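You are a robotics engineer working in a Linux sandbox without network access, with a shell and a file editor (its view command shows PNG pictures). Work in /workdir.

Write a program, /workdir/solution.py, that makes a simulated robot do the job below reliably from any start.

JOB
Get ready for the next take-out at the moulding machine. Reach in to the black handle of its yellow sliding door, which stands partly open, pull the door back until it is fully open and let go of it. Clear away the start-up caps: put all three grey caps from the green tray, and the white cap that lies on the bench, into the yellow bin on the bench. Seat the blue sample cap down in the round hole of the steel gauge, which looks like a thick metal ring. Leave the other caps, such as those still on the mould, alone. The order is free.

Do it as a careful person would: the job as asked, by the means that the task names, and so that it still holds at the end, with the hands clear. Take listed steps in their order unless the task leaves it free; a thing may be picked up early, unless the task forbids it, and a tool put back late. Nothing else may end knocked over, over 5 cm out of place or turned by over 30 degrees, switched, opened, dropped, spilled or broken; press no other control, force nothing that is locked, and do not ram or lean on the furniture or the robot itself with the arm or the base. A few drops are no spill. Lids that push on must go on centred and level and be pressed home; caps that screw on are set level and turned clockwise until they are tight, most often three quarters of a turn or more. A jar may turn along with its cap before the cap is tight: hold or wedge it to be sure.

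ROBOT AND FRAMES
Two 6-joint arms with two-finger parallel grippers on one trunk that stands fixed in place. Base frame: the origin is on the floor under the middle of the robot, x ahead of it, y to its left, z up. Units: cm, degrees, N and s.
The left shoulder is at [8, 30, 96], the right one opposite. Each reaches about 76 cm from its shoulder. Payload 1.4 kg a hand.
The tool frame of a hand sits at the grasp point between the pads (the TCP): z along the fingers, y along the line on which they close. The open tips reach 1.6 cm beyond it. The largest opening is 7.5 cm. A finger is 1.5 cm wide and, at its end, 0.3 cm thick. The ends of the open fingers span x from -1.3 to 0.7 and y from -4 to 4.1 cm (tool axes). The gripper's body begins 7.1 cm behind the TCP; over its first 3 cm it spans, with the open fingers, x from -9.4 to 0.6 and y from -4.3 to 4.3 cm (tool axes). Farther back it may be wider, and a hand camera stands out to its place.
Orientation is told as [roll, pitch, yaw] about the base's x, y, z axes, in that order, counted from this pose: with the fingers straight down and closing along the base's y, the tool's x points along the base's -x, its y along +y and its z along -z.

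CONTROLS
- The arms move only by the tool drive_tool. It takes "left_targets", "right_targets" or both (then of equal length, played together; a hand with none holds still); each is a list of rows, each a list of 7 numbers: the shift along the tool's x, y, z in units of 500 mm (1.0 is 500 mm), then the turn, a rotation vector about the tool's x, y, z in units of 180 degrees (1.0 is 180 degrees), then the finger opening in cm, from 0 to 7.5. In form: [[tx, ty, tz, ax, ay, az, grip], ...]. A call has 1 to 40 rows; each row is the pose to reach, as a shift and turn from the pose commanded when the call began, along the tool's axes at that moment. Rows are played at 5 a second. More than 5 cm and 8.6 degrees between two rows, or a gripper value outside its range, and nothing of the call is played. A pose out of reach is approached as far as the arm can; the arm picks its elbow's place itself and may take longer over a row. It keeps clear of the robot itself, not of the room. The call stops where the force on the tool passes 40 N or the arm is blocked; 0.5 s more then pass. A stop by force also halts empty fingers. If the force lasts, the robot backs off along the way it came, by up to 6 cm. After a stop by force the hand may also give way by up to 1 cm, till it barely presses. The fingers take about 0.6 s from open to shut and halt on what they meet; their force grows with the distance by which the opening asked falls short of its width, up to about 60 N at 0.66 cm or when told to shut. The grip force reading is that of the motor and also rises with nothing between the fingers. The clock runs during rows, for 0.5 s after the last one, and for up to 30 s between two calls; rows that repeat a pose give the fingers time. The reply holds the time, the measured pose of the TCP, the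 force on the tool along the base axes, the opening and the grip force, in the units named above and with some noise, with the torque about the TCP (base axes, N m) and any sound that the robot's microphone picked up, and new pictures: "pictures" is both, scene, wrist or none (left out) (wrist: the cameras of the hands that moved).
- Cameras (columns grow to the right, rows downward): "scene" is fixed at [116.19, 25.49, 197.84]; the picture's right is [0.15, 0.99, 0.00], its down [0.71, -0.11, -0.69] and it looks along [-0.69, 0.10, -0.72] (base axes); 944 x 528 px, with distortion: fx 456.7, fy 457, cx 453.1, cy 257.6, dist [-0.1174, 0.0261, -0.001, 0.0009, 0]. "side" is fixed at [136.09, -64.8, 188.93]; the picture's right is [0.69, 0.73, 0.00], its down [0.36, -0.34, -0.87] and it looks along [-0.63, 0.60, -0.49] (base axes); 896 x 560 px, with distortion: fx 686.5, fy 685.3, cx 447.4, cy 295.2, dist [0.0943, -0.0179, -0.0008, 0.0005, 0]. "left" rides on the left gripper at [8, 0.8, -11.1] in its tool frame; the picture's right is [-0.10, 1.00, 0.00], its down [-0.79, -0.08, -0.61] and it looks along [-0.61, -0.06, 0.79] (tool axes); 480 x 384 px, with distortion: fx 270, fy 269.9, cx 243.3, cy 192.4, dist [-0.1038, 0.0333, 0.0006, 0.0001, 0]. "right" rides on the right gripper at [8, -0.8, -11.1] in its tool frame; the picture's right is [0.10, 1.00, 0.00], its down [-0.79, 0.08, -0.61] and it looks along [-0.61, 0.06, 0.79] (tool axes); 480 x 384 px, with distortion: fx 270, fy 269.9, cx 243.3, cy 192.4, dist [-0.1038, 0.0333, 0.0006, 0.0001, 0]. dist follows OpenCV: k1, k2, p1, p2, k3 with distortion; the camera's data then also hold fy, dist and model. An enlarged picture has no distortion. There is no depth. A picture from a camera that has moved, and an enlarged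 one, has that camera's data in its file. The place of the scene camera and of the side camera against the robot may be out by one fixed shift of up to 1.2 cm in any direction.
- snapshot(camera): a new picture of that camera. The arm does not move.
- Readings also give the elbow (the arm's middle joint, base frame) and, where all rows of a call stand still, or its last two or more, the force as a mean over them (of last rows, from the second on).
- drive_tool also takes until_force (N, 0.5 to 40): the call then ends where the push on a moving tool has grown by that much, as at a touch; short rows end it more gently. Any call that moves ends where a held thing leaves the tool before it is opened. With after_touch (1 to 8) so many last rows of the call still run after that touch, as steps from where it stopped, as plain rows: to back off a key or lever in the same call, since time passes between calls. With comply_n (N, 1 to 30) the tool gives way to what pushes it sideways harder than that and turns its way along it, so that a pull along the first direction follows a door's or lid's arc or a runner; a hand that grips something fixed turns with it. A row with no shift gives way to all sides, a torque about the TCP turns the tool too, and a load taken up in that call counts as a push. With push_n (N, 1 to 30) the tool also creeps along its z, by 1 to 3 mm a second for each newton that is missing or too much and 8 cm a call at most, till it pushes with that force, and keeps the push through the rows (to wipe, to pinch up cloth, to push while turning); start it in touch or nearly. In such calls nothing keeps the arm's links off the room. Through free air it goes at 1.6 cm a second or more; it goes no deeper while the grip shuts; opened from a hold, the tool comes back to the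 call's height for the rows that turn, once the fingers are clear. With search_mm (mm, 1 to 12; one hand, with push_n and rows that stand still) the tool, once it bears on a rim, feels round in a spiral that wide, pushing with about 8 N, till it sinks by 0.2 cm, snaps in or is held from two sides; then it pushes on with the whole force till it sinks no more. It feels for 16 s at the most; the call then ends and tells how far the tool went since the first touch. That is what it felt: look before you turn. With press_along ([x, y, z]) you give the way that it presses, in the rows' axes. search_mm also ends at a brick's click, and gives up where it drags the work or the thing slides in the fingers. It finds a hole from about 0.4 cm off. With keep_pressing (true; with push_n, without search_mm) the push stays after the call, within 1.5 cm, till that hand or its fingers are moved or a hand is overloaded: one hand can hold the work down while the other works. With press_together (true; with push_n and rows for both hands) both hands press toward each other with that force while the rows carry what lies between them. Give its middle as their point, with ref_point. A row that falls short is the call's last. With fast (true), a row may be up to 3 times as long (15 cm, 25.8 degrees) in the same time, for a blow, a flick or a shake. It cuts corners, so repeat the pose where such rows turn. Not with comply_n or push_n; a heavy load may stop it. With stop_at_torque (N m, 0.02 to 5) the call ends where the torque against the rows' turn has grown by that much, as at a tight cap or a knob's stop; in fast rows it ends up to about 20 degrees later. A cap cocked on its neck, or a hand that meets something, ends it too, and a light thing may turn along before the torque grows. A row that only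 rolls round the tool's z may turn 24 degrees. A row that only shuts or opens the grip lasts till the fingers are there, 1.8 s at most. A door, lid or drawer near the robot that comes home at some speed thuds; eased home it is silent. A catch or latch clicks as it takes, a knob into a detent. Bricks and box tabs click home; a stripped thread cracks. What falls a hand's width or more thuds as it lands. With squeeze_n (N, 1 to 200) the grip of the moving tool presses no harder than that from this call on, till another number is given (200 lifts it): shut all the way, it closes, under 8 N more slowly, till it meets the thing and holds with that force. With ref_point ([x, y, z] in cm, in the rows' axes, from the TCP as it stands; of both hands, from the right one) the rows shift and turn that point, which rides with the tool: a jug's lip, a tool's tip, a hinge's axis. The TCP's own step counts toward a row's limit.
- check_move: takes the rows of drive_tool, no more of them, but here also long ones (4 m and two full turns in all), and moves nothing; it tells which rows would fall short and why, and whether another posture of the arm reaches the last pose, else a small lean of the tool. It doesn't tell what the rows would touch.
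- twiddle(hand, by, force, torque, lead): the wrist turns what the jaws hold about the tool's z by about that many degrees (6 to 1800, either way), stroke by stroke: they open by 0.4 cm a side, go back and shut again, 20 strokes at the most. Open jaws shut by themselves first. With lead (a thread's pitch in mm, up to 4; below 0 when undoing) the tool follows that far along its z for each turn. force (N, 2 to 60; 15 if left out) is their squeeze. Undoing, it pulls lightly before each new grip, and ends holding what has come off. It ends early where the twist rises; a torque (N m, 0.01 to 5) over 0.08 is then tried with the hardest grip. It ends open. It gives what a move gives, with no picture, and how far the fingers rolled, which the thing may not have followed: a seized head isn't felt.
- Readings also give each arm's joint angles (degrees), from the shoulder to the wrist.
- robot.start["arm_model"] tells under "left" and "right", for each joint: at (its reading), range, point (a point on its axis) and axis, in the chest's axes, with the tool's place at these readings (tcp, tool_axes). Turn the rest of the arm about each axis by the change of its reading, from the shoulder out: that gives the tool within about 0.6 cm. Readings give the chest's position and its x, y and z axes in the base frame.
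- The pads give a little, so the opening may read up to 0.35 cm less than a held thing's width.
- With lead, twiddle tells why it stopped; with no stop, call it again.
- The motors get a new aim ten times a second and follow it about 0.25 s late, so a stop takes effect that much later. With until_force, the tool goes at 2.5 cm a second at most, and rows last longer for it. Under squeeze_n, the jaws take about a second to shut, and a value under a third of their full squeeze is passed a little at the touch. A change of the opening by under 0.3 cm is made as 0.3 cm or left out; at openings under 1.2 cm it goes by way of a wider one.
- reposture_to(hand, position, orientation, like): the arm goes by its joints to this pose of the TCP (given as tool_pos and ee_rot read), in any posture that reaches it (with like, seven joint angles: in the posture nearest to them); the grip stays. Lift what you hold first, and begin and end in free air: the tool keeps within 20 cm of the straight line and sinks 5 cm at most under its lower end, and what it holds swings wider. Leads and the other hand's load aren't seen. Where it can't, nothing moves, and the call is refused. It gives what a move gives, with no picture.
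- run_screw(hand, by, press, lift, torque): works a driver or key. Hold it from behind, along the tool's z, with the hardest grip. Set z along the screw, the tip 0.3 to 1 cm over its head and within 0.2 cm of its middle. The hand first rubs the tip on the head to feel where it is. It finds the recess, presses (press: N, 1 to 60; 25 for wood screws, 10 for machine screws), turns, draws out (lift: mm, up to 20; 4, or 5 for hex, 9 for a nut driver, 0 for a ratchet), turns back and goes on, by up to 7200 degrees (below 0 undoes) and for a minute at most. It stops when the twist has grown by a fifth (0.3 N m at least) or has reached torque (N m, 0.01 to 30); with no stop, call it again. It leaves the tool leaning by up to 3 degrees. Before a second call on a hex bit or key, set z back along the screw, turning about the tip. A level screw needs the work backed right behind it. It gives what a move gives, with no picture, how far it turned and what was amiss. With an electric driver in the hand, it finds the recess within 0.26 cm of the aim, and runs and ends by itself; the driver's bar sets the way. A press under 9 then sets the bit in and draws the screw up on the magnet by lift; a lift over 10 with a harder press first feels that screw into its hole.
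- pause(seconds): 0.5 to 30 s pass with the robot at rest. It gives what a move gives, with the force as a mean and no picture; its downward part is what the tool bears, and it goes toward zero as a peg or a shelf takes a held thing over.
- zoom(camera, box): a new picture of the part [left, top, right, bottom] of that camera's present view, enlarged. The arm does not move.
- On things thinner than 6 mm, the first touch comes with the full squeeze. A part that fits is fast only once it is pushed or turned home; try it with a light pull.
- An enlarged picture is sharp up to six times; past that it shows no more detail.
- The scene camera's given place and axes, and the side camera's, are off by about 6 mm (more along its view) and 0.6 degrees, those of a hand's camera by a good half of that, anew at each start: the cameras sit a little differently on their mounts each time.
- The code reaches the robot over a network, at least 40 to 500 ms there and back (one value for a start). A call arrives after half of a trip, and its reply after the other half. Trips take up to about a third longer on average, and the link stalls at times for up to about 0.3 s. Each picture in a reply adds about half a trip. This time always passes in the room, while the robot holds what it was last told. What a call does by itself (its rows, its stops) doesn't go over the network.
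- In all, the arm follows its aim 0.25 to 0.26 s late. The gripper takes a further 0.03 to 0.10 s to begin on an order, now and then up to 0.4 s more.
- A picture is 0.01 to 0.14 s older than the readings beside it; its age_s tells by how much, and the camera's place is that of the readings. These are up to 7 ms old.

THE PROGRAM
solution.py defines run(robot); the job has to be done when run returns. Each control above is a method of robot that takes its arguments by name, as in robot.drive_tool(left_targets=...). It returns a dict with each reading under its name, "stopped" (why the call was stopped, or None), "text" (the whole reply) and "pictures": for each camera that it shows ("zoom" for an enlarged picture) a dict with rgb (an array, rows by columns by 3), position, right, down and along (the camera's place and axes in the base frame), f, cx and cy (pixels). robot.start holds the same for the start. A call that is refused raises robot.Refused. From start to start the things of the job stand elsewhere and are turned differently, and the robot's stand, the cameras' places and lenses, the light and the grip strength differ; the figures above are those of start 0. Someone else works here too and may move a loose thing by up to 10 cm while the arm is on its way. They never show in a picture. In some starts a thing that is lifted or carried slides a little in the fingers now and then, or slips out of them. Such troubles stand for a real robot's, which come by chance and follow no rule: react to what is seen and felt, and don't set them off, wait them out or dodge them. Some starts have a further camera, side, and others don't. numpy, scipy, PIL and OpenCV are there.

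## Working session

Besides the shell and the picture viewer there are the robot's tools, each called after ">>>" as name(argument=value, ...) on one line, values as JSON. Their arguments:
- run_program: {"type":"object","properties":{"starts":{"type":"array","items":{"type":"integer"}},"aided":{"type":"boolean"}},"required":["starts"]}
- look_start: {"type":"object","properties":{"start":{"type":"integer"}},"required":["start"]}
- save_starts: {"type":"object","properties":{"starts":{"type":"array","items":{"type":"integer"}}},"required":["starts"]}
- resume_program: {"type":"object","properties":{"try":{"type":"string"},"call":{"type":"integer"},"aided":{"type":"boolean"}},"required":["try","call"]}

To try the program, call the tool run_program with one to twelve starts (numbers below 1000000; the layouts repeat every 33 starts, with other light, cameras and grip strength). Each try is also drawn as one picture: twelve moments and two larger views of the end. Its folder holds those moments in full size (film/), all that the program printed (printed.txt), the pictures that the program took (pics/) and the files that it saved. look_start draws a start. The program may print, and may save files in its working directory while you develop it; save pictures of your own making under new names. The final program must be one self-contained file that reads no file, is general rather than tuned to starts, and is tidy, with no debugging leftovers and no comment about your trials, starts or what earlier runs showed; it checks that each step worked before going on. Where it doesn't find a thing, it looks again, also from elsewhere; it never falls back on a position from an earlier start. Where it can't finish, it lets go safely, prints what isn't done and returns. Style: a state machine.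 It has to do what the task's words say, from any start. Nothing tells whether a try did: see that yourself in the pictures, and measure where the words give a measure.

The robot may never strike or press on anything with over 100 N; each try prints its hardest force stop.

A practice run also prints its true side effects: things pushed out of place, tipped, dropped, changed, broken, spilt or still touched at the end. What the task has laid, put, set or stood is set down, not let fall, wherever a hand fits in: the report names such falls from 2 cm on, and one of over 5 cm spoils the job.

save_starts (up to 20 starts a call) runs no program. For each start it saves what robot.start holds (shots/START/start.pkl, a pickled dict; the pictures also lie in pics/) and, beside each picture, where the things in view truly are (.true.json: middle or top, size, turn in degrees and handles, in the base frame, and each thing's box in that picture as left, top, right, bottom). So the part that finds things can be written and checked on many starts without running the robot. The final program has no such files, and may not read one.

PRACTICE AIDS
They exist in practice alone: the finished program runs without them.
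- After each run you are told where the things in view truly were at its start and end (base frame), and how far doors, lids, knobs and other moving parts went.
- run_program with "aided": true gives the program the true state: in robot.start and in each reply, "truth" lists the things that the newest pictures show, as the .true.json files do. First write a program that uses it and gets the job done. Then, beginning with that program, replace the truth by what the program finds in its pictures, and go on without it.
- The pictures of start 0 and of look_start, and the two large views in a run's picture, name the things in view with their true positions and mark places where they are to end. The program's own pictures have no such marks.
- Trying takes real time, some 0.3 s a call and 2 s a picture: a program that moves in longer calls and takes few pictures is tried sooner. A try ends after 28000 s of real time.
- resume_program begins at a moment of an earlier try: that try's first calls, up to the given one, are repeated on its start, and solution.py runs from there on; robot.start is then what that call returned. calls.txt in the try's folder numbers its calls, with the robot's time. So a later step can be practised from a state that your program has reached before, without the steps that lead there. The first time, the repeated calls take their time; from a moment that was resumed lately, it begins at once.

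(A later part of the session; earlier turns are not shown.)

```bash
cd /workdir; cat parts/6_plan*
```

```text
# ----------------------------------------------------------------------------- planning

FAR = 5.0                                                   # clearances are not told apart beyond this
STAND = (18.5, 44.0, 89.5)                                  # how far the robot's own stand reaches in x, y and z
PAD = np.array([0.0, 0.0, 0.8])                             # the point between the pads that takes hold of a cap
SHAFT = (0.0, 2.5, 5.0, 8.0, 11.5)                          # heights passed on the way out of the bin
PARK = {"left": np.array([0.0, -10, 80, 60, 0, 0]), "right": np.array([-50.0, -10, 80, 60, 0, 0])}     # joint angles
RAISED = np.array([0.0, 85, 50, 0, 0])                      # the other joints' angles for a swing over everything
HANDLE_OPENING, HANDLE_GAPS = 6.0, (1.7, 4.0)               # of the fingers, before and when they hold the handle
DOOR_TRAVEL = 36.0                                          # the pull for which the arm's reach is planned

# The cap enters the gauge canted, low edge first.  That edge draws the gauge along a little, which centres the two,
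# while the cap is turned level.  Each stage: the cant, how far the edge is past the bore's wall and over the gauge's
# top, and the forces with which it presses against the wall and downward.
SEATING = ((18, -0.8, 0.9, 0, 0), (18, -0.8, -0.55, 0, 0), (18, 0.2, -0.6, 2.6, 1.0),
           (9, 0.3, -0.6, 2.6, 1.0), (0, 0.3, -0.7, 2.6, 1.0), (0, 0.0, -1.45, 0, 2.0))


class Grip(NamedTuple):
    """A way to hold a cap."""
    opening: float      # before taking hold
    released: float     # the opening that lets go
    aside: float        # of the cap's middle from the pads, along the closing line
    depth: float        # of the pads below the cap's rim
    squeeze: float
    gaps: tuple         # the readings between which the fingers hold the cap

    def pose(self, at, heading, lean):
        """The hand's pose on a cap that stands at a place."""
        R = hand_axes(heading, lean)
        return pose(at + (CAP.height - self.depth) * UP - self.aside * R[..., 1] - R @ PAD, R)


PINCHES = [Grip(2.2, 1.5, aside, 0.6, 20.0, (0.1, 1.4)) for aside in (2.75, -2.75)]      # by the wall
CLASP = Grip(WIDEST, 6.5, 0.0, 0.6, 20.0, (4.8, 6.2))                                     # round the outside
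HIGH_CLASP = CLASP._replace(released=7.2, depth=0.1, squeeze=28.0)                        # leaves the lower part free


def search(cost, low, high, count=1200, rounds=5):
    """The cheapest point of a box and its cost, by sampling that closes in on the best few."""
    rng, low, high = np.random.default_rng(0), np.array(low, float), np.array(high, float)
    points = rng.uniform(low, high, (count, len(low)))
    costs = cost(points)
    for k in range(rounds):
        best = np.argsort(costs)[:16 // (k + 1) + 1]
        near = np.repeat(points[best], count // 4 // len(best), 0)
        near = np.clip(near + rng.normal(size=near.shape) * (high - low) * 0.08 * 0.6 ** k, low, high)
        points, costs = np.vstack([points[best], near]), np.r_[costs[best], cost(near)]
    return points[costs.argmin()], costs.min()


def lack(value, wanted):
    """The square of the share by which a value falls short of what is wanted."""
    return np.maximum(1 - value / wanted, 0) ** 2


class Planner:
    """Finds poses and ways for one arm that it reaches and that keep clear of everything."""

    def __init__(self, scene, side):
        self.scene, self.side, self.hand = scene, side, scene.hands[side]
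        self.other, self.joints = SIDES[side == "left"], self.hand.joints_for

    def lifted(self, T, rise):
        """Poses straight above the given ones, leaning further forward where the arm needs it to reach."""
        outward = (place(T) - SHOULDER[self.side]) * (1, 1, 0)
        hinge = np.cross(outward / length(outward)[..., None], UP)
        tries = np.array([pose(place(T) + np.multiply.outer(rise, UP), turn(hinge * np.radians(extra)) @ axes(T))
                          for extra in (0, 3, 6, 10, 15, 22, 30)])
        room = np.minimum(joint_room(self.joints(tries)), 3)
        return np.take_along_axis(tries, room.argmax(0)[None, ..., None, None], 0)[0]

    def line(self, poses):
        """The joint path of straight ways from the hand through poses; None if it leaves the reach."""
        stops = [self.hand.pose, *poses]
        path = self.joints(np.vstack([between(a, b, np.linspace(0, 1, int(length(place(b) - place(a))) + 3)[1:])
                                      for a, b in zip(stops, stops[1:])]))
        return np.clip(path, JOINT_LOW, JOINT_HIGH) if joint_room(path).min() > -2.5 else None

    def point_room(self, points, skip=()):
        """Least distance of each row of points from the things, the machine and the robot's stand."""
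        points = points.astype(np.float32)
        x, y, z = np.moveaxis(points, -1, 0)
        room = np.minimum(np.maximum(np.maximum(x - STAND[0], np.abs(y) - STAND[1]), z - STAND[2]), FAR)
        room = np.minimum(room, self.scene.door.clearance(points))
        for thing in self.scene.standing():
            if thing not in skip:
                (cx, cy, cz), span = thing.place, length(thing.shape.half) + FAR
                near = (z < cz + thing.shape.height + FAR) & (np.abs(x - cx) < span) & (np.abs(y - cy) < span)
                local = carry(inverse(thing.pose).astype(np.float32), points[near])
                harmless = 0.7 * (thing.kind == "binned")
                room[near] = np.minimum(room[near], thing.shape.clearance(local) + harmless)
        return room.min(-1)

    def link_room(self, q):
        """Least distance of the arm's links from the machine, the bench things and the other, parked arm."""
        balls = self.hand.links_at(q)
        room = np.minimum(balls[..., 2] - (BENCH + TRAY.height), self.scene.door.clearance(balls))
        for box in self.scene.all("bin"):
            room = np.minimum(room, BIN.clearance(carry(inverse(box.pose), balls)))
        theirs = np.vstack([link_balls(self.other, PARK[self.other]),
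                            carry(tool_pose(self.other, PARK[self.other]), np.array([[-3, 0, -4.0]]))])
        room = np.minimum(room, length(balls[..., None, :] - theirs).min(-1) - 12)
        return np.minimum((room - LINK_RADIUS).min(-1), FAR)

    def room(self, T, gap, held=None, skip=()):
        """Clearance of the arm at hand poses, with a cap at the pose `held` in the hand; below zero out of reach."""
        q = self.joints(T)
        room = np.full(len(T), -9.0)
        ok = joint_room(q) > 0
        if ok.any():
            points = carry(T[ok], hand_points(round(gap * 2) / 2))
            room[ok] = np.minimum.reduce([self.point_room(points, skip), self.link_room(q[ok]),
                                          points[..., 2].min(-1) - BENCH + 0.3])
            if held is not None:
                points = carry(T[ok] @ held, CAP_POINTS)
                room[ok] = np.minimum.reduce([room[ok], self.point_room(points, skip) + 0.5,
                                              points[..., 2].min(-1) - BENCH + 0.6])
        return room

    def strain(self, T):
        """A cost for postures near the limits of the joints; very high beyond them."""
        q = self.joints(T)
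        room = joint_room(q)
        return np.where(room > 1.5, 2 * lack(room, 16) + 6 * lack(room, 5) + (q[:, 4] / 60) ** 2 + (q[:, 5] / 110) ** 2, 500)

    def route(self, goal, gap, held=None, skip=()):
        """Legs of a clear way from the present pose to a goal, going over things where needed; None if there is none."""
        here = self.hand.pose
        ends = self.room(np.array([here, goal]), gap, held, skip)
        best = (-np.inf, None)
        rises = sorted(((a, b) for a in (0, 3, 6, 10, 15) for b in (0, 3, 6, 10, 15)), key=sum)
        for detour, (first, last) in product(range(4), rises):
            up, down = self.joints(self.lifted(here, float(first))), self.joints(self.lifted(goal, float(last)))
            swing_first, swing_last = np.r_[down[0], up[1:]], np.r_[up[0], down[1:]]
            via = (up, swing_first, swing_last, np.r_[(up[0] + down[0]) / 2, RAISED])[detour]
            stops = [self.hand.arm.joints, up, via, down, self.joints(goal)]
            if joint_room(np.array(stops[1:])).min() < 0:
                continue
            legs = [np.linspace(a, b, int(np.abs(b - a).max() / 1.5) + 3)[1:] for a, b in zip(stops, stops[1:])
                    if np.abs(b - a).max() > 0.6] or [stops[-1][None]]
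            poses = self.hand.pose_at(np.vstack(legs))
            wanted = np.minimum.reduce([np.full(len(poses), 2.2)] + [
                min(end, 2.2) - 0.3 + 0.25 * length((place(poses) - place(T))[:, :2]) for end, T in zip(ends, (here, goal))])
            spare = (self.room(poses, gap, held, skip) - wanted).min()
            if spare >= 0:
                return legs
            best = max(best, (spare, legs), key=lambda option: option[0])
        return best[1] if best[0] > -0.8 else None

    def lookout(self, point, gap, held=None, distance=27.0, aside=0.0):
        """A hand pose from which the camera sees a point well, as steeply as the reach allows."""
        mount = self.scene.cameras[self.side].own
        bearing = np.degrees(np.arctan2(*(point - SHOULDER[self.side])[1::-1]))

        def poses(x):
            R = hand_axes(x[:, 0], x[:, 1])
            sight = R @ (-np.sin(0.28), 0, np.cos(0.28))
            return pose(point - x[:, 2:] * sight - R @ place(mount), R)

        def cost(x):
            T = poses(x)
            return (self.strain(T) + 30 * lack(self.room(T, gap, held), 4.5) + (x[:, 1] / 25) ** 2
                    + ((x[:, 0] - bearing - aside) / 25) ** 2 + ((x[:, 2] - distance) / 6) ** 2)

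        x, least = search(cost, (bearing - 60, -20, distance - 5), (bearing + 60, 50, distance + 25), 400, 3)
        return poses(x[None])[0] if least < 40 else None

    def grasp(self, cap, grip, lean=15.0, firmness=0.3, seat=None):
        """The cost, heading and lean of the best grasp on a cap; a hand that leans alike must also reach a seat."""
        def ease(T, gap, skip):
            above = self.lifted(T, 4.5)
            return (self.strain(T) + self.strain(above)) / 2 + 60 * lack(self.room(T, gap, skip=skip), 1.3)

        def cost(x):
            total = ease(grip.pose(cap.place, x[:, 0], x[:, 1]), grip.opening, [cap]) + firmness * ((x[:, 1] - lean) / 10) ** 2
            if seat:
                total += ease(grip.pose(seat.place + 2.2 * UP, x[:, 2], x[:, 1]), 6.5, [cap, seat])
            return total

        x, least = search(cost, (-160, -25, -160), (160, 60, 160), 1200 if seat else 600, 4)
        return least, x[0], x[1]

    def rise_needed(self, points, margin):
        """How far each row of points has to go up to clear the bin's floor and everything else."""
        points = points.astype(np.float32)
        rise = BENCH + BIN.floor + margin / 2 - points[..., 2]
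        for thing in self.scene.standing():
            keep, top = margin / 2 if thing.kind == "binned" else margin, thing.place[2] + thing.shape.height
            near = (points[..., 2] < top + keep) & (np.abs(points[..., :2] - thing.place[:2].astype(np.float32))
                                                    < length(thing.shape.half) + keep).all(-1)
            aside = np.maximum(thing.shape.aside(carry(inverse(thing.pose).astype(np.float32), points[near])), 0)
            over = top + np.sqrt(np.maximum(keep ** 2 - aside ** 2, 0)) - points[near, 2]
            rise[near] = np.maximum(rise[near], np.where(aside < keep, over, -9))
        return rise.max(-1)

    def drop(self, held, gap, margin=1.0):
        """The cost and hand pose of the best way to set a held cap down in the bin, keeping a margin to its walls."""
        box, middle = self.scene.one("bin"), carry(held, MIDDLE)[0]
        bearing = np.degrees(np.arctan2(*(box.place - SHOULDER[self.side])[1::-1]))

        def poses(x):
            R = hand_axes(bearing + x[:, 2], x[:, 3]) @ spin(2, x[:, 4])
            T = pose(carry(box.pose, np.pad(x[:, :2], ((0, 0), (0, 1))) + MIDDLE + BIN.floor * UP) - R @ middle, R)
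            ok, fall = joint_room(self.joints(shifted(T, 2 * UP))) > 0, np.full(len(x), 99.0)
            fall[ok] = np.maximum(self.rise_needed(carry(T[ok], hand_points(gap)), margin),
                                  self.rise_needed(carry(T[ok] @ held, CAP_POINTS), margin / 2))
            fall -= np.clip(fall - 3.2, 0, 0.7)                 # rather brush the rim than let the cap fall far
            return shifted(T, fall[:, None] * UP), fall

        def cost(x):
            T, fall = poses(x)
            total = 3 * fall + 8 * np.maximum(fall - 1.4, 0) + 15 * np.maximum(fall - 3.8, 0)
            total += (tilt(T @ held) / 40) ** 4 + 0.6 * (8 - length(x[:, :2])) + self.strain(T) / 2
            best = np.argsort(total)[:60]
            total += 200
            total[best] += (self.strain(self.lifted(T[best], SHAFT[-1])) / 2 - 200
                            + 60 * lack(self.link_room(self.joints(T[best])), 1.0)
                            + sum(60 * lack(self.room(self.lifted(T[best], rise), gap, held), 0.9 * margin) for rise in SHAFT[2:4]))
            return total

        reach = BIN.half - BIN.wall - CAP.half - 0.3
        x, least = search(cost, (*-reach, -45, 0, -90), (*reach, 45, 70, 90), 4800, 7)
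        return least, poses(x[None])[0][0]

    def stand(self, held, gap, point, within):
        """A hand pose that stands a held cap on a free spot amid the known things, if possible within reach of a point."""
        scene = self.scene
        known = np.vstack([carry(thing.pose, thing.shape.plan) for thing in scene.standing() if not thing.doubtful])
        bench = ConvexHull(known[:, :2]).equations

        def poses(x):
            at = np.c_[x[:, :2], [scene.floor_at((*xy, 0)) + 0.3 for xy in x[:, :2]]]
            return pose(at, spin(2, x[:, 2])) @ inverse(held)

        def cost(x):
            T, at = poses(x), np.c_[x[:, :2], np.full(len(x), BENCH + 1.0)]
            inside = -(x[:, :2] @ bench[:, :2].T + bench[:, 2]).max(1)
            return (self.strain(T) + self.strain(self.lifted(T, 4.5)) + 60 * lack(self.room(T, gap, held), 1.0)
                    + 60 * lack(inside, 3.5) + 30 * lack(self.point_room(at[:, None]), FAR)
                    + np.maximum(length(at - point) - within, 0) / 2 + length(at - self.hand.place) / 15)

        x, least = search(cost, (*known.min(0)[:2], -180), (*known.max(0)[:2], 180), 1600, 5)
        return poses(x[None])[0] if least < 60 else None

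    def pressing(self, T, force):
        """The pose to aim at so that the soft arm, held back at T, presses with a force."""
        q = self.joints(T)
        levers = np.degrees(place(tool_pose(self.side, q + np.eye(6)) - tool_pose(self.side, q))) / 100
        return self.hand.pose_at(q + np.degrees(levers @ force / STIFFNESS))

    def seating(self, held, heading, way):
        """The hand's poses at the stages of seating a cap that has this heading, its low edge so far round from it."""
        top = pose(self.scene.one("gauge").place + GAUGE.height * UP, spin(2, heading + way))
        from_edge = pose((-CAP.corner, 0, 0), spin(2, -way)) @ inverse(held)
        return np.array([top @ pose((CAP.corner + past, 0, over), spin(1, cant)) @ from_edge for cant, past, over, *_ in SEATING])

    def seat(self, held, home):
        """The heading and way with which the arm best seats a held cap, drawing the gauge homeward; None if it cannot."""
        gauge = self.scene.one("gauge")

        def cost(x):
            stages, way = self.seating(held, x[:, 0], x[:, 1]), spin(2, x[:, 0] + x[:, 1])
            drawn = carry(pose(gauge.place + UP, way), GAUGE.plan[::4] + (1.5, 0, 0))
            return (np.mean([self.strain(T) for T in (*stages, self.lifted(stages[0], 2.5), self.lifted(stages[-1], 5.0))], 0)
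                    + sum(30 * lack(self.room(T, HIGH_CLASP.released, skip=[gauge]), 1.2) for T in stages[[1, -1]])
                    + 3 * lack(self.point_room(drawn, [gauge]), 1.5) + 6 * np.cos(np.radians(x[:, 1])) ** 2
                    + np.clip(way[..., 0] @ (gauge.place - home), -3, 3))

        x, least = search(cost, (-180, -180), (180, 180), 800, 4)
        return x if least < 45 else None

    def press(self, cap):
        """The hand's pose with the tips of the shut fingers on the floor of a cap that is seated in the gauge."""
        def poses(x):
            R = hand_axes(x[:, 0], x[:, 1])
            return pose((*cap.place[:2], BENCH + GAUGE.floor + CAP.floor) - 1.6 * R[..., 2], R)

        def cost(x):
            return self.strain(poses(x)) + self.strain(self.lifted(poses(x), 6.0)) + (x[:, 1] / 15) ** 2

        return poses(search(cost, (-90, 0), (90, 50), 300, 3)[0][None])[0]

    def pull(self):
        """The hand's pose on the door's handle, such that the arm can follow the door all the way; None if it cannot."""
        door = self.scene.door

        def poses(x):
            return pose(door.place + x[:, 2:] * UP, hand_axes(x[:, 0], x[:, 1])) @ pose((0, 0, 0.5))

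        def cost(x):
            T = poses(x)
            stops = [shifted(T, (-back, 0, 0)) for back in np.linspace(0, DOOR_TRAVEL, 7)]
            stops = [shifted(T, -9 * T[:, :3, 2])] + stops + [shifted(stops[-2], -5 * T[:, :3, 2])]
            q = self.joints(np.array(stops))
            face = door.place[1] + door.FACE - carry(T, hand_points(HANDLE_OPENING))[..., 1].max(1)
            return (np.mean([self.strain(stop) for stop in stops], 0) + 30 * lack(self.link_room(q).min(0), 2.0)
                    + (np.diff(q[1:-1], axis=0) ** 2).sum((0, 2)) / 70 ** 2 + 30 * lack(face, 1.6)
                    + ((x[:, 0] - 65) / 40) ** 2 + ((x[:, 1] - 90) / 30) ** 2 + (x[:, 2] / 6) ** 2)

        x, least = search(cost, (5, 55, -5), (100, 120, 5), 800, 5)
        return poses(x[None])[0] if least < 45 else None

    def retreat(self):
        """The pose to which the opened hand backs off the handle: straight back, but for what the reach demands."""
        def poses(x):
            return self.hand.pose @ pose(x[:, :3], turn(np.radians(x[:, 3:])))

        def cost(x):
            T = poses(x)
            return (self.strain(T) + 30 * lack(self.room(T, HANDLE_OPENING), 1.5)
                    + (((x - (0, 0, -7, 0, 0, 0)) / (1.5, 0.7, 2, 10, 10, 10)) ** 2).sum(1)
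                    + (((self.joints(T) - self.hand.arm.joints) / 30) ** 2).sum(1))

        return poses(search(cost, (-3, -1.5, -8, -25, -25, -5), (3, 1.5, -5, 25, 25, 5), 400, 4)[0][None])[0]
```

```bash
cd /workdir; cat parts/4_scene*; cat parts/5_arm*
```

```text
# ----------------------------------------------------------------------------- what is where

GOOD_FIT, SURE_FIT = 0.58, 0.7          # enough to follow a thing, and enough to believe in a new one
SHAPES = {"tray": TRAY, "bin": BIN, "gauge": GAUGE}
BALL = np.vstack([np.eye(3), -np.eye(3), block((-0.6, 0.6), (-0.6, 0.6), (-0.6, 0.6))])


class Find(NamedTuple):
    """Where a shape appears in a picture, whether that is sure, and how well it fits."""
    pose: np.ndarray
    sure: bool
    score: float


class Scene:
    """The things on the bench and the true poses of hands and cameras, as the pictures show them."""

    def __init__(self, start, arms):
        self.belief, self.arms, self.things, self.held = Belief(), arms, [], None
        self.door = Door(self.belief)
        self.hands = {side: Hand(self.belief, arms[side]) for side in SIDES}
        self.cameras = {}
        for name, picture in start["pictures"].items():
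            if name in SIDES:
                mount = inverse(arms[name].pose) @ camera_pose(picture)
                self.cameras[name] = Frame(self.belief, mount, 0.3, 0.35, parent=self.hands[name])
            else:
                self.cameras[name] = Frame(self.belief, camera_pose(picture), 0.9, 0.5)
        self.trial = Thing(self.belief, "trial", CAP, pose())
        self.calibrated, self.most_in_bin = set(), 0
        self.decoys = []        # places where a close look has shown no cap, whatever the fixed cameras see there

    def all(self, kind):
        return [thing for thing in self.things if thing.kind == kind and not thing.lost]

    def one(self, kind):
        return next(iter(self.all(kind)), None)

    def standing(self):
        return [thing for thing in self.things if not thing.lost]

    def floor_at(self, point):
        """The height at which a cap stands at this place."""
        under = [thing for thing in self.all("tray") + self.all("bin") + self.all("gauge")
                 if thing.holds(point, -thing.shape.wall - 1.0)]
        return BENCH + (under[0].shape.floor if under else 0.0)

    def perched(self, point):
        """Whether a cap at this place would be in or on the gauge or on a wall, so that its height and tilt are open."""
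        return any(thing.shape.aside(carry(inverse(thing.pose), point[None]))[0] < CAP.corner - 0.6
                   for thing in self.all("tray") + self.all("gauge"))

    def sample_rise(self):
        """How far the blue cap stands above the floor of the gauge's hole; infinite unless it is in the hole."""
        gauge, blue = self.one("gauge"), self.one("blue")
        if not (gauge and blue and length((blue.place - gauge.place)[:2]) < 0.6 and tilt(blue.pose) < 7):
            return np.inf
        rise = blue.place[2] - gauge.place[2] - GAUGE.floor
        return rise if rise < GAUGE.height - GAUGE.floor - 0.5 else np.inf

    def view(self, name, picture):
        """Wrap a new picture and mask the robot in it."""
        view = View(picture, self.cameras[name])
        if name in SIDES:
            self.arms[name].note(camera_pose(picture) @ inverse(self.cameras[name].nominal))
            self.hands[name].forget_play()
            if name not in self.calibrated and "dist" in picture:
                self.calibrate(name, view)
        for side, hand in self.hands.items():
            for part in hand_parts(hand.arm.gap, camera=side != name):
                view.hide(carry(hand.pose, part), 0.2 if side == name else 1.5)
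            if side != name:
                for centre, radius in zip(hand.links_at(hand.arm.joints), LINK_RADIUS):
                    view.hide(centre + radius * BALL, 1.0)
        return view

    def calibrate(self, side, view):
        """Find how the camera sits on the hand, from the outlines of the fingers."""
        self.trial.kind, self.trial.shape = "fingers", finger_edges(self.arms[side].gap)
        self.trial.reset(pose(), parent=self.hands[side])
        fit = Fit(view, [self.trial]).refine(18)
        if fit.quality[self.trial] > 0.65:
            fit.keep()
            self.calibrated.add(side)
        else:
            fit.undo()

    def observe(self, view, focus=None):
        """Update everything from a view.  The place of the thing in focus is taken from this view alone."""
        eye = view.camera.pose
        area = np.array(WORK_AREA)
        if view.camera.parent:
            reach = min(45.0, 3.2 * (eye[2, 3] - BENCH))
            area = np.clip(np.repeat(place(eye)[:2], 2) + reach * np.array([-1, 1, -1, 1]),
                           np.repeat(area[0::2], 2), np.repeat(area[1::2], 2))
        area[3] = min(area[3], self.door.wall - 2)
        for thing in self.things:
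            thing.seen = False
        if self.held:
            self.observe_held(view)
        if focus:
            focus.loosen((0.7, 0.7, 0), (0, 0, 0 if focus.shape.round else 2))
        self.observe_boxes(view, area)
        if min(area[1] - area[0], area[3] - area[2]) > 10:
            self.observe_rounds(view, area)

    def observe_held(self, view):
        """Fit the cap in the hand, which may have slid there, and then mask it."""
        cap = self.held
        if view.camera.parent is cap.parent:
            cap.loosen((0.3, 0.1, 0.3), (4, 8, 0))
            fit = Fit(view, [cap]).refine(20)
            cap.seen = fit.quality[cap] > GOOD_FIT and fit.share[cap] > 0.3
            fit.keep() if cap.seen else fit.undo()
        view.hide(carry(cap.pose, CAP_POINTS), 0.15 if cap.seen else 0.8)

    def observe_boxes(self, view, area):
        sightings = {}
        for kind, shape in (("tray", TRAY), ("bin", BIN)):
            if view.camera.pose[2, 3] > BENCH + shape.height + 14 and (T := find_box(view, shape, COLOURS[kind], area)) is not None:
                self.claim(view, kind, [T], sightings)
        self.absorb(view, sightings, self.all("tray") + self.all("bin"))

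    def claim(self, view, kind, guesses, sightings):
        """Take the best find at rough poses for the only thing of its kind, unless that plainly stands elsewhere."""
        finds = [self.confirm(view, kind, T) for T in guesses + [thing.pose for thing in self.all(kind)]]
        find = max(filter(None, finds), key=lambda find: find.score, default=None)
        thing = next((thing for thing in self.things if thing.kind == kind), None)
        if find and find.sure and not thing:
            thing = self.add(kind, find.pose)
        if find and thing and length(thing.place - place(find.pose)) < (3.5 if not find.sure else 99 if thing.lost else 15):
            flipped = axes(find.pose)[:, 0] @ axes(thing.pose)[:, 0] < 0
            sightings[thing] = find._replace(pose=find.pose @ pose(axes=spin(2, 180 * flipped)))

    def observe_rounds(self, view, area):
        gauges, caps = find_rounds(view, area)
        sightings, finds, binned, taken = {}, [], [], [] if view.camera.parent else list(self.decoys)
        gauges = [xy for xy in gauges if not any(box.holds((*xy, 0), 2.0) for box in self.all("tray") + self.all("bin"))]
        self.claim(view, "gauge", [pose((*xy, BENCH)) for xy in gauges[:3]], sightings)
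        rings = [place(find.pose) for find in sightings.values()] or [gauge.place for gauge in self.all("gauge")]
        caps = [pose((*xy, self.floor_at((*xy, 0)))) for xy in caps] + [cap.pose for cap in self.all("plain") + self.all("blue")]
        caps = [self.confirm(view, cap_colour(view, T) or "plain", T) for T in caps + [pose(at + GAUGE.floor * UP) for at in rings]]
        for find in sorted(filter(None, caps), key=lambda find: -find.score):
            at, colour = place(find.pose), cap_colour(view, find.pose)
            if colour and all(length(at - other) > 4.8 for other in taken + rings * (colour == "plain")):
                taken.append(at)
                if colour == "plain" and any(box.holds(at) for box in self.all("bin")):
                    binned.append(at)
                else:
                    finds.append((colour, find))
        self.pair_caps(view, finds, sightings)
        self.absorb(view, sightings, self.all("gauge") + self.all("plain") + self.all("blue"))
        self.note_binned(binned)

    def pair_caps(self, view, finds, sightings):
        """Tell which known cap each find is: the one at its place, else one that has left its place, else a new one."""
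        def at_its_place(cap, colour, find):
            return length(cap.place - place(find.pose)) < 2.8

        def has_left(cap, colour, find):
            return cap.kind == colour and find.sure and (
                cap.lost or length(cap.place - place(find.pose)) < 15 and self.in_plain_sight(view, cap))

        for matches in (at_its_place, has_left):
            while pairs := [(length(cap.place - place(find.pose)), k, n)
                            for k, (colour, find) in enumerate(finds) for n, cap in enumerate(self.things)
                            if cap.kind in ("plain", "blue") and cap not in sightings and matches(cap, colour, find)]:
                _, k, n = min(pairs)
                colour, sightings[self.things[n]] = finds.pop(k)
                if colour == "blue":            # glare can hide the blue, but nothing feigns it
                    self.things[n].kind = colour
        for colour, find in finds:
            if find.sure:
                sightings[self.add(colour, find.pose)] = find

    def note_binned(self, places):
        """Move the caps known to be in the bin to where caps are seen there."""
        caps = self.all("binned")
        self.most_in_bin = max(self.most_in_bin, len(places))
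        while places and caps:
            _, k, n = min((length(cap.place - at), k, n) for k, at in enumerate(places) for n, cap in enumerate(caps))
            self.leave_in_bin(caps.pop(n), places.pop(k))
        for at in places:
            self.leave_in_bin(self.add("binned", pose(at)), at)

    def leave_in_bin(self, cap, at):
        box = self.one("bin")
        cap.kind, cap.lost = "binned", False
        cap.reset(inverse(box.pose) @ pose((*at[:2], BENCH + BIN.floor)), parent=box)

    def take(self, cap, side, aside):
        """A hand has shut on a cap, which now lies so far aside along the closing line."""
        hand = self.hands[side].pose
        own = inverse(hand) @ pose(cap.place, spin(2, np.degrees(np.arctan2(-hand[0, 1], hand[1, 1]))))
        own[1, 3] = aside
        cap.reset(own, parent=self.hands[side])
        self.things.remove(cap)
        self.held = cap

    def let_go(self, side):
        """The cap has left the hand; it is expected right below."""
        cap, self.held = self.held, None
        middle = carry(self.hands[side].pose @ cap.own, MIDDLE)[0]
        self.things.append(cap)
        self.put(cap, pose(middle), 1.0)
        return cap

    def add(self, kind, T):
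        thing = Thing(self.belief, kind, SHAPES.get(kind, CAP), T)
        self.things.append(thing)
        self.put(thing, T, 3.0)
        return thing

    def put(self, thing, T, spread):
        """Forget where a thing was: it stands at about this pose."""
        heading = 0.0 if thing.shape.round else np.degrees(np.arctan2(T[1, 0], T[0, 0]))
        height = self.floor_at(place(T)) if thing.shape is CAP else BENCH
        thing.reset(pose((T[0, 3], T[1, 3], height), spin(2, heading)),
                    (spread, spread, 0.05), (0, 0, 0 if thing.shape.round else 3 * spread))
        if thing.shape is CAP and self.perched(place(T)):
            thing.loosen((0, 0, 1.2), (10, 10, 0))
        thing.lost = False

    def in_plain_sight(self, view, thing):
        """Whether this view would surely show the thing at its place."""
        sight = place(view.camera.pose) - thing.place - thing.shape.height * UP
        rim = visible_edges(view, thing, self.standing())[thing.shape.kinds == RIM]
        return sight[2] > 0.35 * length(sight) and rim.mean() > (0.75 if thing.shape.round else 0.45)

    def confirm(self, view, kind, T):
        """Fit a thing of this kind to the edges near a rough pose; None if it does not fit."""
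        shape = SHAPES.get(kind, CAP)
        sight = place(view.camera.pose) - place(T) - shape.height * UP
        if sight[2] < 0.27 * length(sight):
            return None
        self.trial.kind, self.trial.shape = kind, shape
        self.trial.reset(T, (1.0, 1.0, 0.15), (0, 0, 0 if shape.round else 3))
        if shape is CAP and self.perched(place(T)):
            self.trial.loosen((0, 0, 1.2), (10, 10, 0))
        reach = np.clip((0.3 if shape.round else 0.8) * view.scale(place(T)), 1, 12)
        others = [thing for thing in self.standing() if thing.shape is not shape and thing.shape.height >= shape.height]
        fit = Fit(view, [self.trial], others).refine(reach, 4)
        seen = inverse(view.camera.pose) @ self.trial.pose
        fit.undo()
        quality, share = fit.quality[self.trial], fit.share[self.trial] / (1.0 if shape.round else 0.7)
        if quality < GOOD_FIT or share < 0.45:
            return None
        sure = quality > SURE_FIT and share > 0.7 and sight[2] > 0.5 * length(sight)
        return Find(view.camera.pose @ seen, sure, quality + 0.5 * fit.footing[self.trial])

    def absorb(self, view, sightings, expected):
        """Fit the sighted things, and the others expected in view, all together with the camera."""
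        fresh = set()
        for thing, find in list(sightings.items()):
            fit = Fit(view, [thing]).seed({thing: find.pose})
            moved = fit.surprise() > 16
            fit.undo()
            if thing.lost or moved and find.sure:
                self.put(thing, find.pose, 3.0)
                fresh.add(thing)
            elif moved:
                del sightings[thing]
        things = list(sightings) + [thing for thing in expected if thing not in sightings]
        while things:
            fit = Fit(view, things, self.standing())
            seeds = {thing: find.pose for thing, find in sightings.items() if thing in things}
            fit = fit.seed(seeds).refine(5, 5) if seeds else fit.refine(25)
            poor = [thing for thing in things if fit.quality[thing] < GOOD_FIT or fit.share[thing] < 0.2]
            if not any(fit.share[thing] for thing in poor):
                fit.keep()
                things = [thing for thing in things if thing not in poor]
                break
            fit.undo()
            for thing in poor:
                if thing in sightings and sightings[thing].sure and thing not in fresh:
                    self.put(thing, sightings[thing].pose, 3.0)
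                    fresh.add(thing)
                else:
                    things.remove(thing)
        for thing in things:
            thing.seen = True
            thing.witnesses.add(view.camera)
        for thing in expected:
            if not thing.seen and thing not in sightings and self.in_plain_sight(view, thing):
                thing.lost = True


# ----------------------------------------------------------------------------- driving an arm

FRICTION_LAG = np.array([0.15, 0.65, 0.48, 0.25, 0.35, 0.27])     # degrees by which each joint trails its aim
STIFFNESS = np.array([80.0, 80.0, 80.0, 11.0, 11.0, 11.0])        # of each joint, in N m per radian


class Arm:
    """One arm: its readings, and moves along joint paths that make up for the joints' friction."""

    def __init__(self, robot, side):
        self.robot, self.side = robot, side
        self.read(robot.start)
        self.aim, self.aim_known, self.grip = self.pose, False, float(np.clip(self.gap, 0, WIDEST))
        self.lag, self.bias = FRICTION_LAG.copy(), np.zeros(6)

    def read(self, reply):
        self.reply, side = reply, self.side
        turned = Rotation.from_euler("xyz", reply[f"{side}_ee_rot"], degrees=True).as_matrix()
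        self.gap, self.force = reply[f"{side}_finger_gap"], np.array(reply[f"{side}_wrist_force"])
        read = reply[f"{side}_joint angles"]
        sign = -1 if side == "left" else 1
        self.joints = np.array([sign * read[0], read[1], read[3], read[4], sign * (90 - read[5]), sign * read[6]])
        self.note(pose(reply[f"{side}_tool_pos"], turned @ FINGERS_DOWN))

    def note(self, T):
        """Take a newly read pose, which tells the joints' angles more finely than their own readings."""
        fine = solve_arm(self.side, T)
        self.pose, self.joints = T, fine if np.abs(fine - self.joints).max() < 1.5 else self.joints

    def anchor(self):
        """In free air, command the present pose outright, so that the aim is known exactly again."""
        astray = length(place(self.aim) - place(self.pose)) > 2.5 or length(turn_between(self.aim, self.pose)) > 0.1
        if astray or not self.aim_known:
            reply, side, here = self.reply, self.side, self.pose
            try:
                self.read(self.robot.reposture_to(hand=side, position=list(reply[f"{side}_tool_pos"]),
                                                  orientation=list(reply[f"{side}_ee_rot"]),
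                                                  like=list(reply[f"{side}_joint angles"])))
                self.aim, self.aim_known = here, True
            except self.robot.Refused:
                pass

    def drive(self, aims, grip=None, **options):
        """Play one row for each aim; tells whether all were played."""
        self.grip = self.grip if grip is None else grip
        for first in range(0, len(aims), 40):
            part = np.array(aims[first:first + 40])
            rows = np.c_[place(inverse(self.aim) @ part) / 50, turn_between(self.aim, part) / np.pi,
                         np.full(len(part), self.grip)]
            self.read(self.robot.drive_tool(**{f"{self.side}_targets": rows.tolist()}, **options))
            if self.reply["stopped"]:
                self.aim, self.aim_known = self.pose, False
                return False
            self.aim = part[-1]
        return True

    def follow(self, legs, step=3.0, grip=None, free=True):
        """Go along legs (joint paths), easing in and out of each, by at most step cm a row."""
        path = [self.joints]
        for leg in legs:
            leg = np.vstack([path[-1], leg])
            poses = tool_pose(self.side, leg)
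            way = np.r_[0, np.cumsum(np.maximum(length(np.diff(place(poses), axis=0)) / step,
                                                length(turn_between(poses[:-1], poses[1:])) / 0.1) + 1e-6)]
            shares = np.linspace(0, 1, int(1.3 * way[-1]) + 2)[1:]
            shares = (shares + shares ** 2 * (3 - 2 * shares)) / 2
            path += list(np.stack([np.interp(shares * way[-1], way, column) for column in leg.T], 1))
        sense, joints = np.zeros(6), []
        for before, after in zip(path, path[1:]):
            sense = np.clip(sense + (after - before) / 0.12, -1, 1)
            joints.append(np.clip(after + self.bias + sense * self.lag, JOINT_LOW - 1, JOINT_HIGH + 1))
        aims = list(tool_pose(self.side, np.array(joints)))
        ease = length(place(aims[0]) - place(self.aim)) / 4 + length(turn_between(self.aim, aims[0])) / 0.13
        aims = list(between(self.aim, aims[0], np.linspace(0, 1, int(ease) + 2)[1:-1])) + aims if ease > 1 else aims
        done = self.drive(aims + aims[-1:], grip)
        if done and free and self.aim_known:
            short = np.clip(path[-1] - self.joints, -0.5, 0.5) * (np.abs(sense) == 1)
            self.bias = np.clip(self.bias + 0.15 * short, -0.6, 0.6)
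            self.lag = np.clip(self.lag + 0.15 * short * sense, 0.3 * FRICTION_LAG, 2 * FRICTION_LAG)
        return done

    def relax(self):
        """Take the aim back to where the hand is, so that it no longer presses on anything."""
        way = length(place(self.pose) - place(self.aim)) / 0.6 + length(turn_between(self.aim, self.pose)) / 0.03
        self.drive(list(between(self.aim, self.pose, np.linspace(0, 1, int(way) + 2)[1:])))

    def open(self, gap):
        self.drive([self.aim] * 4, gap)

    def shut(self, squeeze):
        self.drive([self.aim] * 5, 0.0, squeeze_n=squeeze)
```

```bash
cd /workdir; export OMP_NUM_THREADS=1 OPENBLAS_NUM_THREADS=1; cat /tmp/b3.py; python3 /tmp/b3.py 022_start55; cat runs/022_start55/printed.txt | tail -40; cat tr.sh
```

```text
import sys;sys.path.insert(0,'/workdir/src')
from off import *
log=load(sys.argv[1]);last=None
for n,(name,kw,r) in enumerate(log):
    T=r.get('truth') or []
    b=[x for x in T if x['name']=='yellow regrind bin']
    if b:
        c=[(x['centre'],x.get('tilt')) for x in T if x['name']=='ribbed cap' and length(np.array(x['centre'])[:2]-b[0]['centre'][:2])<11 and x['centre'][2]<83]
        if c and c!=last: print(n,b[0]['centre'],b[0]['yaw'],c)
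        last=c or last
19 [75.8, 6.1, 79.0] 152.0 [([74.0, 4.0, 79.4], 35)]
20 [75.8, 6.1, 79.0] 152.0 [([76.1, 5.0, 75.7], 0)]
36 [75.8, 6.1, 79.0] 152.0 [([76.1, 5.0, 75.7], 0), ([73.7, 3.7, 79.6], 26)]
37 [75.8, 6.1, 79.0] 152.0 [([76.1, 5.0, 75.7], 0), ([73.7, 3.9, 78.3], 0)]
38 [75.7, 6.1, 79.0] 153.0 [([76.0, 5.0, 75.7], 0), ([73.6, 3.9, 78.3], 0)]
51 [75.7, 6.1, 79.0] 153.0 [([73.9, 3.6, 81.2], 31), ([76.0, 5.0, 75.7], 1), ([73.9, 3.7, 78.3], 2)]
52 [75.7, 6.1, 79.0] 153.0 [([74.3, 3.7, 81.0], 13), ([76.0, 5.0, 75.7], 0), ([73.8, 3.7, 78.3], 0)]
53 [75.7, 6.1, 79.0] 153.0 [([74.0, 3.8, 81.1], 28), ([76.0, 5.0, 75.7], 0), ([73.9, 3.8, 78.3], 0)]
66 [75.7, 6.1, 79.0] 153.0 [([75.9, 3.0, 81.0], 24), ([76.8, 4.6, 75.7], 0), ([75.7, 3.0, 78.3], 1)]
67 [75.7, 6.1, 79.0] 153.0 [([76.1, 2.9, 81.1], 25), ([77.0, 4.6, 75.7], 0), ([75.9, 3.0, 78.3], 0)]
68 [75.7, 6.1, 79.0] 153.0 [([76.1, 2.9, 81.1], 26), ([77.0, 4.6, 75.7], 0), ([75.9, 2.9, 78.3], 0)]
73 [75.7, 6.1, 79.0] 153.0 [([76.9, 2.7, 81.0], 31), ([77.5, 4.4, 75.7], 0), ([76.8, 2.7, 78.3], 0), ([74.9, 3.7, 82.8], 31)]
74 [75.7, 6.1, 79.0] 153.0 [([77.4, 2.3, 81.1], 39), ([78.3, 3.8, 75.7], 0), ([77.5, 2.2, 78.3], 0), ([73.4, 4.7, 80.6], 46)]
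75 [75.7, 6.1, 79.0] 153.0 [([77.7, 2.1, 81.1], 40), ([78.3, 3.8, 75.7], 0), ([77.8, 2.0, 78.3], 0), ([73.0, 11.6, 75.7], 180)]
Setback in deliver: the hand does not get down into the bin
#!/bin/bash
# tr.sh run from to : compact trace
awk -v a=${2:-0} -v b=${3:-9999} '$1>=a && $1<=b' /workdir/runs/$1/trace.txt | sed -E 's/ (tra|bin|gau|blu|pla)\([-0-9.]+,[-0-9.]+\)/ \1/g; s/ +/ /g; s/\| lost \[\]//' | cut -c1-${4:-190}
```

```bash
cd /workdir; cat parts/1_geometry.py | sed -n 1,262p; ls runs/022_start55 runs/022_start55/ov | head -60
```

```text
"""Get the moulding machine ready for the next take-out.

The robot pulls the sliding door fully open, sets the start-up caps down in the
yellow bin and seats the blue sample cap in the gauge.  One Kalman filter holds
the places of the things together with the errors of the hands and cameras, and
every picture updates it.  Grasps and ways are searched against a model of the
arm, and a state machine (class Job) runs the steps and checks each of them.

Units: cm, N and s; joint angles and headings in degrees, other turns in radians.
Poses are 4 x 4 matrices, and most functions take whole stacks of them.
"""
from collections import Counter
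from functools import lru_cache
from itertools import combinations, product
from typing import NamedTuple

import cv2
import numpy as np
from scipy.spatial import ConvexHull
from scipy.spatial.transform import Rotation

SIDES = ("left", "right")
UP = np.array([0.0, 0.0, 1.0])
BENCH = 74.0                                # height of the bench top
WORK_AREA = (22.0, 88.0, -40.0, 72.0)       # x and y limits of where things are sought


# ----------------------------------------------------------------------------- poses

def pose(position=(0, 0, 0), axes=np.eye(3)):
    position, axes = np.asarray(position, float), np.asarray(axes, float)
    T = np.zeros(np.broadcast_shapes(position.shape[:-1], axes.shape[:-2]) + (4, 4))
    T[..., :3, :3], T[..., :3, 3], T[..., 3, 3] = axes, position, 1
    return T


def place(T):
    return T[..., :3, 3]


def axes(T):
    return T[..., :3, :3]


def inverse(T):
    back = np.swapaxes(axes(T), -1, -2)
    return pose(-(back @ place(T)[..., None])[..., 0], back)


def carry(T, points):
    """Rows of points, taken from the frame T into its parent's frame."""
    return points @ np.swapaxes(axes(T), -1, -2) + place(T)[..., None, :]


def turn(vector):
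    return Rotation.from_rotvec(vector).as_matrix()


def turn_between(A, B):
    """The rotation vector, in A's axes, that turns A into B."""
    return Rotation.from_matrix(np.swapaxes(axes(A), -1, -2) @ axes(B)).as_rotvec()


def spin(axis, degrees):
    """Rotation matrices about the x (0), y (1) or z (2) axis."""
    angle = np.radians(degrees)
    i, j = (axis + 1) % 3, (axis + 2) % 3
    R = np.zeros(np.shape(angle) + (3, 3))
    R[..., axis, axis], R[..., i, i], R[..., j, j] = 1, np.cos(angle), np.cos(angle)
    R[..., j, i], R[..., i, j] = np.sin(angle), -np.sin(angle)
    return R


def shifted(T, by):
    return pose(place(T) + by, axes(T))


def between(A, B, shares):
    """Poses on the straight way from A to B."""
    shares = np.asarray(shares, float)[:, None]
    return pose(place(A) + shares * (place(B) - place(A)), axes(A) @ turn(shares * turn_between(A, B)))


def length(vectors):
    return np.linalg.norm(vectors, axis=-1)


def tilt(T):
    """How far a frame's z axis is from upright, in degrees."""
    return np.degrees(np.arccos(np.clip(T[..., 2, 2], -1, 1)))


# ----------------------------------------------------------------------------- the arm's build

FINGERS_DOWN = np.diag([-1.0, 1.0, -1.0])
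SHOULDER = {"left": np.array([6.0, 30.0, 96.0]), "right": np.array([6.0, -30.0, 96.0])}
SHOULDER_OFFSET, UPPER_ARM, FOREARM, WRIST, HAND, HAND_OFFSET = 2.0, 26.40, 25.22, 7.40, 16.63, 4.40
FOREARM_BEND = 13.76
JOINT_LOW = np.array([-148.0, -88.0, 16.0, -86.0, -88.0, -118.0])
JOINT_HIGH = np.array([148.0, 118.0, 175.0, 86.0, 88.0, 118.0])
WIDEST = 7.5


def hand_axes(heading, lean):
    """Tool axes with a level closing line and the fingers leaning forward from straight down."""
    return spin(2, heading) @ spin(1, -np.asarray(lean)) @ FINGERS_DOWN


def solve_arm(side, T):
    """Joint angles (base, shoulder, elbow, pitch, swing, roll) for tool poses; out of reach the elbow passes its limit."""
    wrist = place(T) - HAND * T[..., :3, 2] - HAND_OFFSET * T[..., :3, 0] - SHOULDER[side]
    base = np.degrees(np.arctan2(wrist[..., 1], wrist[..., 0]))
    R = spin(2, -base) @ axes(T)
    pitch = (np.degrees(np.arctan2(R[..., 0, 2], R[..., 2, 2])) + 70) % 360 - 70
    swing = np.degrees(np.arcsin(np.clip(R[..., 1, 2], -1, 1)))
    R = spin(1, -pitch) @ R
    roll = np.degrees(np.arctan2(-R[..., 0, 1], R[..., 0, 0]))
    out = length(wrist[..., :2]) - SHOULDER_OFFSET - WRIST * np.sin(np.radians(pitch))
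    up = wrist[..., 2] - WRIST * np.cos(np.radians(pitch))
    cosine = (out ** 2 + up ** 2 - UPPER_ARM ** 2 - FOREARM ** 2) / (2 * UPPER_ARM * FOREARM)
    bend, excess = np.arccos(np.clip(cosine, -1, 1)), np.degrees(np.sqrt(2 * np.maximum(cosine - 1, 0)))
    shoulder = np.degrees(np.arctan2(out, up) - np.arctan2(FOREARM * np.sin(bend), UPPER_ARM + FOREARM * np.cos(bend)))
    elbow = np.degrees(bend) + FOREARM_BEND
    return np.stack([base, shoulder, elbow - excess, pitch - shoulder - elbow, swing, roll], -1)


def joint_room(q):
    """Degrees left to the nearest joint limit.  Near the straight arm, each cm of spare reach counts as 5 degrees."""
    room, bend = np.minimum(q - JOINT_LOW, JOINT_HIGH - q), q[..., 2] - FOREARM_BEND
    room[..., 2] = np.minimum(bend * np.abs(bend) / 100, JOINT_HIGH[2] - q[..., 2])
    return room.min(-1)


def tool_pose(side, q):
    """The tool pose for joint angles."""
    base, shoulder, elbow, pitch, swing, roll = np.moveaxis(q, -1, 0)
    slopes = np.radians(np.stack([shoulder, shoulder + elbow - FOREARM_BEND, shoulder + elbow + pitch], -1))
    out, up = (part(slopes) @ (UPPER_ARM, FOREARM, WRIST) for part in (np.sin, np.cos))
    plane = spin(2, base)
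    R = plane @ spin(1, shoulder + elbow + pitch) @ spin(0, -swing) @ spin(2, roll)
    hinge = SHOULDER[side] + (SHOULDER_OFFSET + out)[..., None] * plane[..., 0] + up[..., None] * UP
    return pose(hinge + HAND * R[..., 2] + HAND_OFFSET * R[..., 0], R)


def link_balls(side, q):
    """The centres of balls that cover the arm's links."""
    base, shoulder, elbow, pitch = np.moveaxis(q, -1, 0)[:4]
    plane = spin(2, base)

    def along(angle):
        return (plane @ spin(1, angle))[..., 2]

    root = SHOULDER[side] + SHOULDER_OFFSET * plane[..., 0]
    middle = root + UPPER_ARM * along(shoulder)
    knee = middle + 7.5 * along(shoulder + elbow - 55)
    wrist = middle + FOREARM * along(shoulder + elbow - FOREARM_BEND)
    hinge = wrist + WRIST * along(shoulder + elbow + pitch)
    links = ((root, middle, 6), (knee, wrist, 6), (wrist, hinge, 2), (hinge, hinge + 6 * axes(tool_pose(side, q))[..., 2], 3))
    balls = [a + (b - a) * (k + 1) / n for a, b, n in links for k in range(n)]
    return np.stack(balls + [root, knee, hinge - 5 * along(shoulder + elbow + pitch + 90)], -2)


LINK_RADIUS = np.array([4.5] * 13 + [4.0, 3.5, 3.5, 3.5] + [5.5, 4.5, 4.5])


def block(xs, ys, zs):
    return np.array([(x, y, z) for x in xs for y in ys for z in zs], float)


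def hand_parts(gap, camera=False):
    """The gripper as convex pieces, each given by its corners in the tool frame."""
    g = gap / 2
    sections = [block((0.7, back), (g, g + thick), (z,)) for z, back, thick in
                ((1.6, -0.4, 0.25), (-1.0, -3.0, 0.67), (-3.2, -5.2, 1.56), (-4.8, -9.3, 2.25), (-6.0, -9.3, 2.4))]
    finger = [np.vstack(pair) for pair in zip(sections, sections[1:])]
    wide = max(g + 2.4, 4.6)
    parts = finger + [part * (1, -1, 1) for part in finger]
    parts += [block((0.7, -9.4), (-wide, wide), (-5.6, -7.0)), block((0.3, -9.4), (-4.6, 4.6), (-7.0, -8.3)),
              block((-1.5, -7.3), (-3.2, 3.2), (-8.3, -14.0))]
    if camera:
        parts += [block((7.0, 10.2), (-2.4, 2.4), (-9.8, -13.5)), block((-1.5, 7.0), (-1.6, 1.6), (-9.8, -12.6))]
    return parts


@lru_cache(maxsize=None)
def hand_points(gap):
    """Points spread over the gripper and its camera, for testing clearances."""
    points = np.vstack([part for part in hand_parts(gap, camera=True)] +
                       [np.linspace(a, b, int(length(b - a) / 0.4) + 2)
                        for part in hand_parts(gap, camera=True) for a, b in combinations(part, 2)])
    cell = np.where(points[:, 2:] > -1.1, 0.5, np.where(points[:, 2:] > -6.1, 1.1, 1.8))
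    return points[np.unique(np.c_[np.round(points / cell), cell], axis=0, return_index=True)[1]]


# ----------------------------------------------------------------------------- shapes of the things

RIM, FOOT, DARK, PAINT = range(4)


class Edges:
    """Points on the visible edges of a shape, each with its direction, outward normal, band width and kind."""

    def __init__(self, rows):
        rows = np.vstack(rows)
        self.points, self.tangents, self.normals = rows[:, 0:3], rows[:, 3:6], rows[:, 6:9]
        self.widths, self.kinds = rows[:, 9], rows[:, 10].astype(int)


class Vessel(Edges):
    """An open vessel with upright walls, whose plan is a rounded rectangle or a circle."""

    def __init__(self, half, corner, wall, height, floor, count, lines):
        self.half, self.corner, self.wall, self.height, self.floor = np.array(half), corner, wall, height, floor
        self.round = corner == half[0]
        self.plan, self.outward = self.outline(count)
        super().__init__([np.c_[self.plan - inset * self.outward + z * UP, np.cross(UP, self.outward), self.outward,
                                np.tile((width, kind), (count, 1))] for inset, z, width, kind in lines])

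    def outline(self, count):
        normals = spin(2, np.arange(0.5, 361))[..., 0]
        points = np.sign(normals) * np.r_[self.half - self.corner, 0] + self.corner * normals
        way = np.r_[0, np.cumsum(length(np.diff(points, axis=0)))]
        at = (np.arange(count) + 0.5) * way[-1] / count
        return [np.stack([np.interp(at, way, column) for column in table.T], 1) for table in (points, normals)]

    def beyond(self, points):
        """How far points lie outside the outer wall, seen from above."""
        x = np.abs(points[..., 0]) - (self.half[0] - self.corner)
        y = np.abs(points[..., 1]) - (self.half[1] - self.corner)
        return np.hypot(np.maximum(x, 0), np.maximum(y, 0)) + np.minimum(np.maximum(x, y), 0) - self.corner

    def aside(self, points):
        """Distance, seen from above, of points from the wall of a box or from the whole of a round thing."""
        beyond = self.beyond(points)
        return beyond if self.round else np.abs(beyond + self.wall / 2) - self.wall / 2

    def clearance(self, points):
        aside, above = self.aside(points), points[..., 2] - self.height
        return np.hypot(np.maximum(aside, 0), np.maximum(above, 0)) + np.minimum(np.maximum(aside, above), 0)


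CAP = Vessel((2.85, 2.85), 2.85, 0.2, 2.6, 0.15, 48, [(0.11, 2.6, 0.12, RIM), (0.03, 0.05, 0, FOOT)])
GAUGE = Vessel((4.6, 4.6), 4.6, 1.7, 2.0, 0.45, 56, [(0.06, 1.97, 0, RIM), (1.62, 1.97, 0, RIM), (0, 0.05, 0, FOOT)])
TRAY = Vessel((14.73, 10.76), 1.39, 0.6, 3.5, 0.4, 120, [(0.3, 3.5, 0.6, RIM), (0.23, 0.1, 0, FOOT)])
BIN = Vessel((10.18, 8.21), 1.35, 0.6, 10.0, 0.4, 96, [(0.3, 10.0, 0.6, RIM), (0.2, 0.1, 0, FOOT)])
CAP_POINTS = np.vstack([CAP.plan[::3], CAP.plan[::3] + CAP.height * UP, CAP.plan[::6] / 2])
MIDDLE = CAP.height / 2 * UP[None]


def finger_edges(gap):
    """The outlines of the two fingers as the hand's camera sees them."""
    g, rows = gap / 2, []
    depths = np.linspace(1.3, -4.6, 14)
    thickness = np.interp(-depths, (-1.5, -0.5, 1.0, 2.5, 4.0, 5.0), (0.235, 0.424, 0.669, 1.26, 1.9, 2.3))
    lines = [(np.c_[np.full(14, 0.7), g + thickness, depths], (0, 1, 0)),
             (np.linspace((-0.6, g - 0.063, 1.3), (-5.0, g + 0.261, -3.1), 14), (0, -1, 0)),
             (np.linspace((0.7, g + 0.12, 1.5), (0.7, g + 0.18, 1.5), 3), (0, 0, 1))]
    for points, normal in lines:
        tangents = np.gradient(points, axis=0)
        row = np.c_[points, tangents / length(tangents)[:, None], np.tile((*normal, 0, DARK), (len(points), 1))]
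        rows += [row, row * ((1, -1, 1) * 3 + (1, 1))]
    return Edges(rows)
runs/022_start55:
calls.txt
film
film.png
log.pkl
ov
pics
printed.txt
solution.py
trace.txt

runs/022_start55/ov:
000_0.jpg
000_1.jpg
000_2.jpg
000_3.jpg
007.jpg
009.jpg
016.jpg
018.jpg
022.jpg
024.jpg
026.jpg
033.jpg
035.jpg
039.jpg
041.jpg
043.jpg
048.jpg
050.jpg
054.jpg
056.jpg
058.jpg
063.jpg
065.jpg
070.jpg
072.jpg
076.jpg
078.jpg
080.jpg
087.jpg
089.jpg
091.jpg
094.jpg
098.jpg
100.jpg
161.jpg
162.jpg
```

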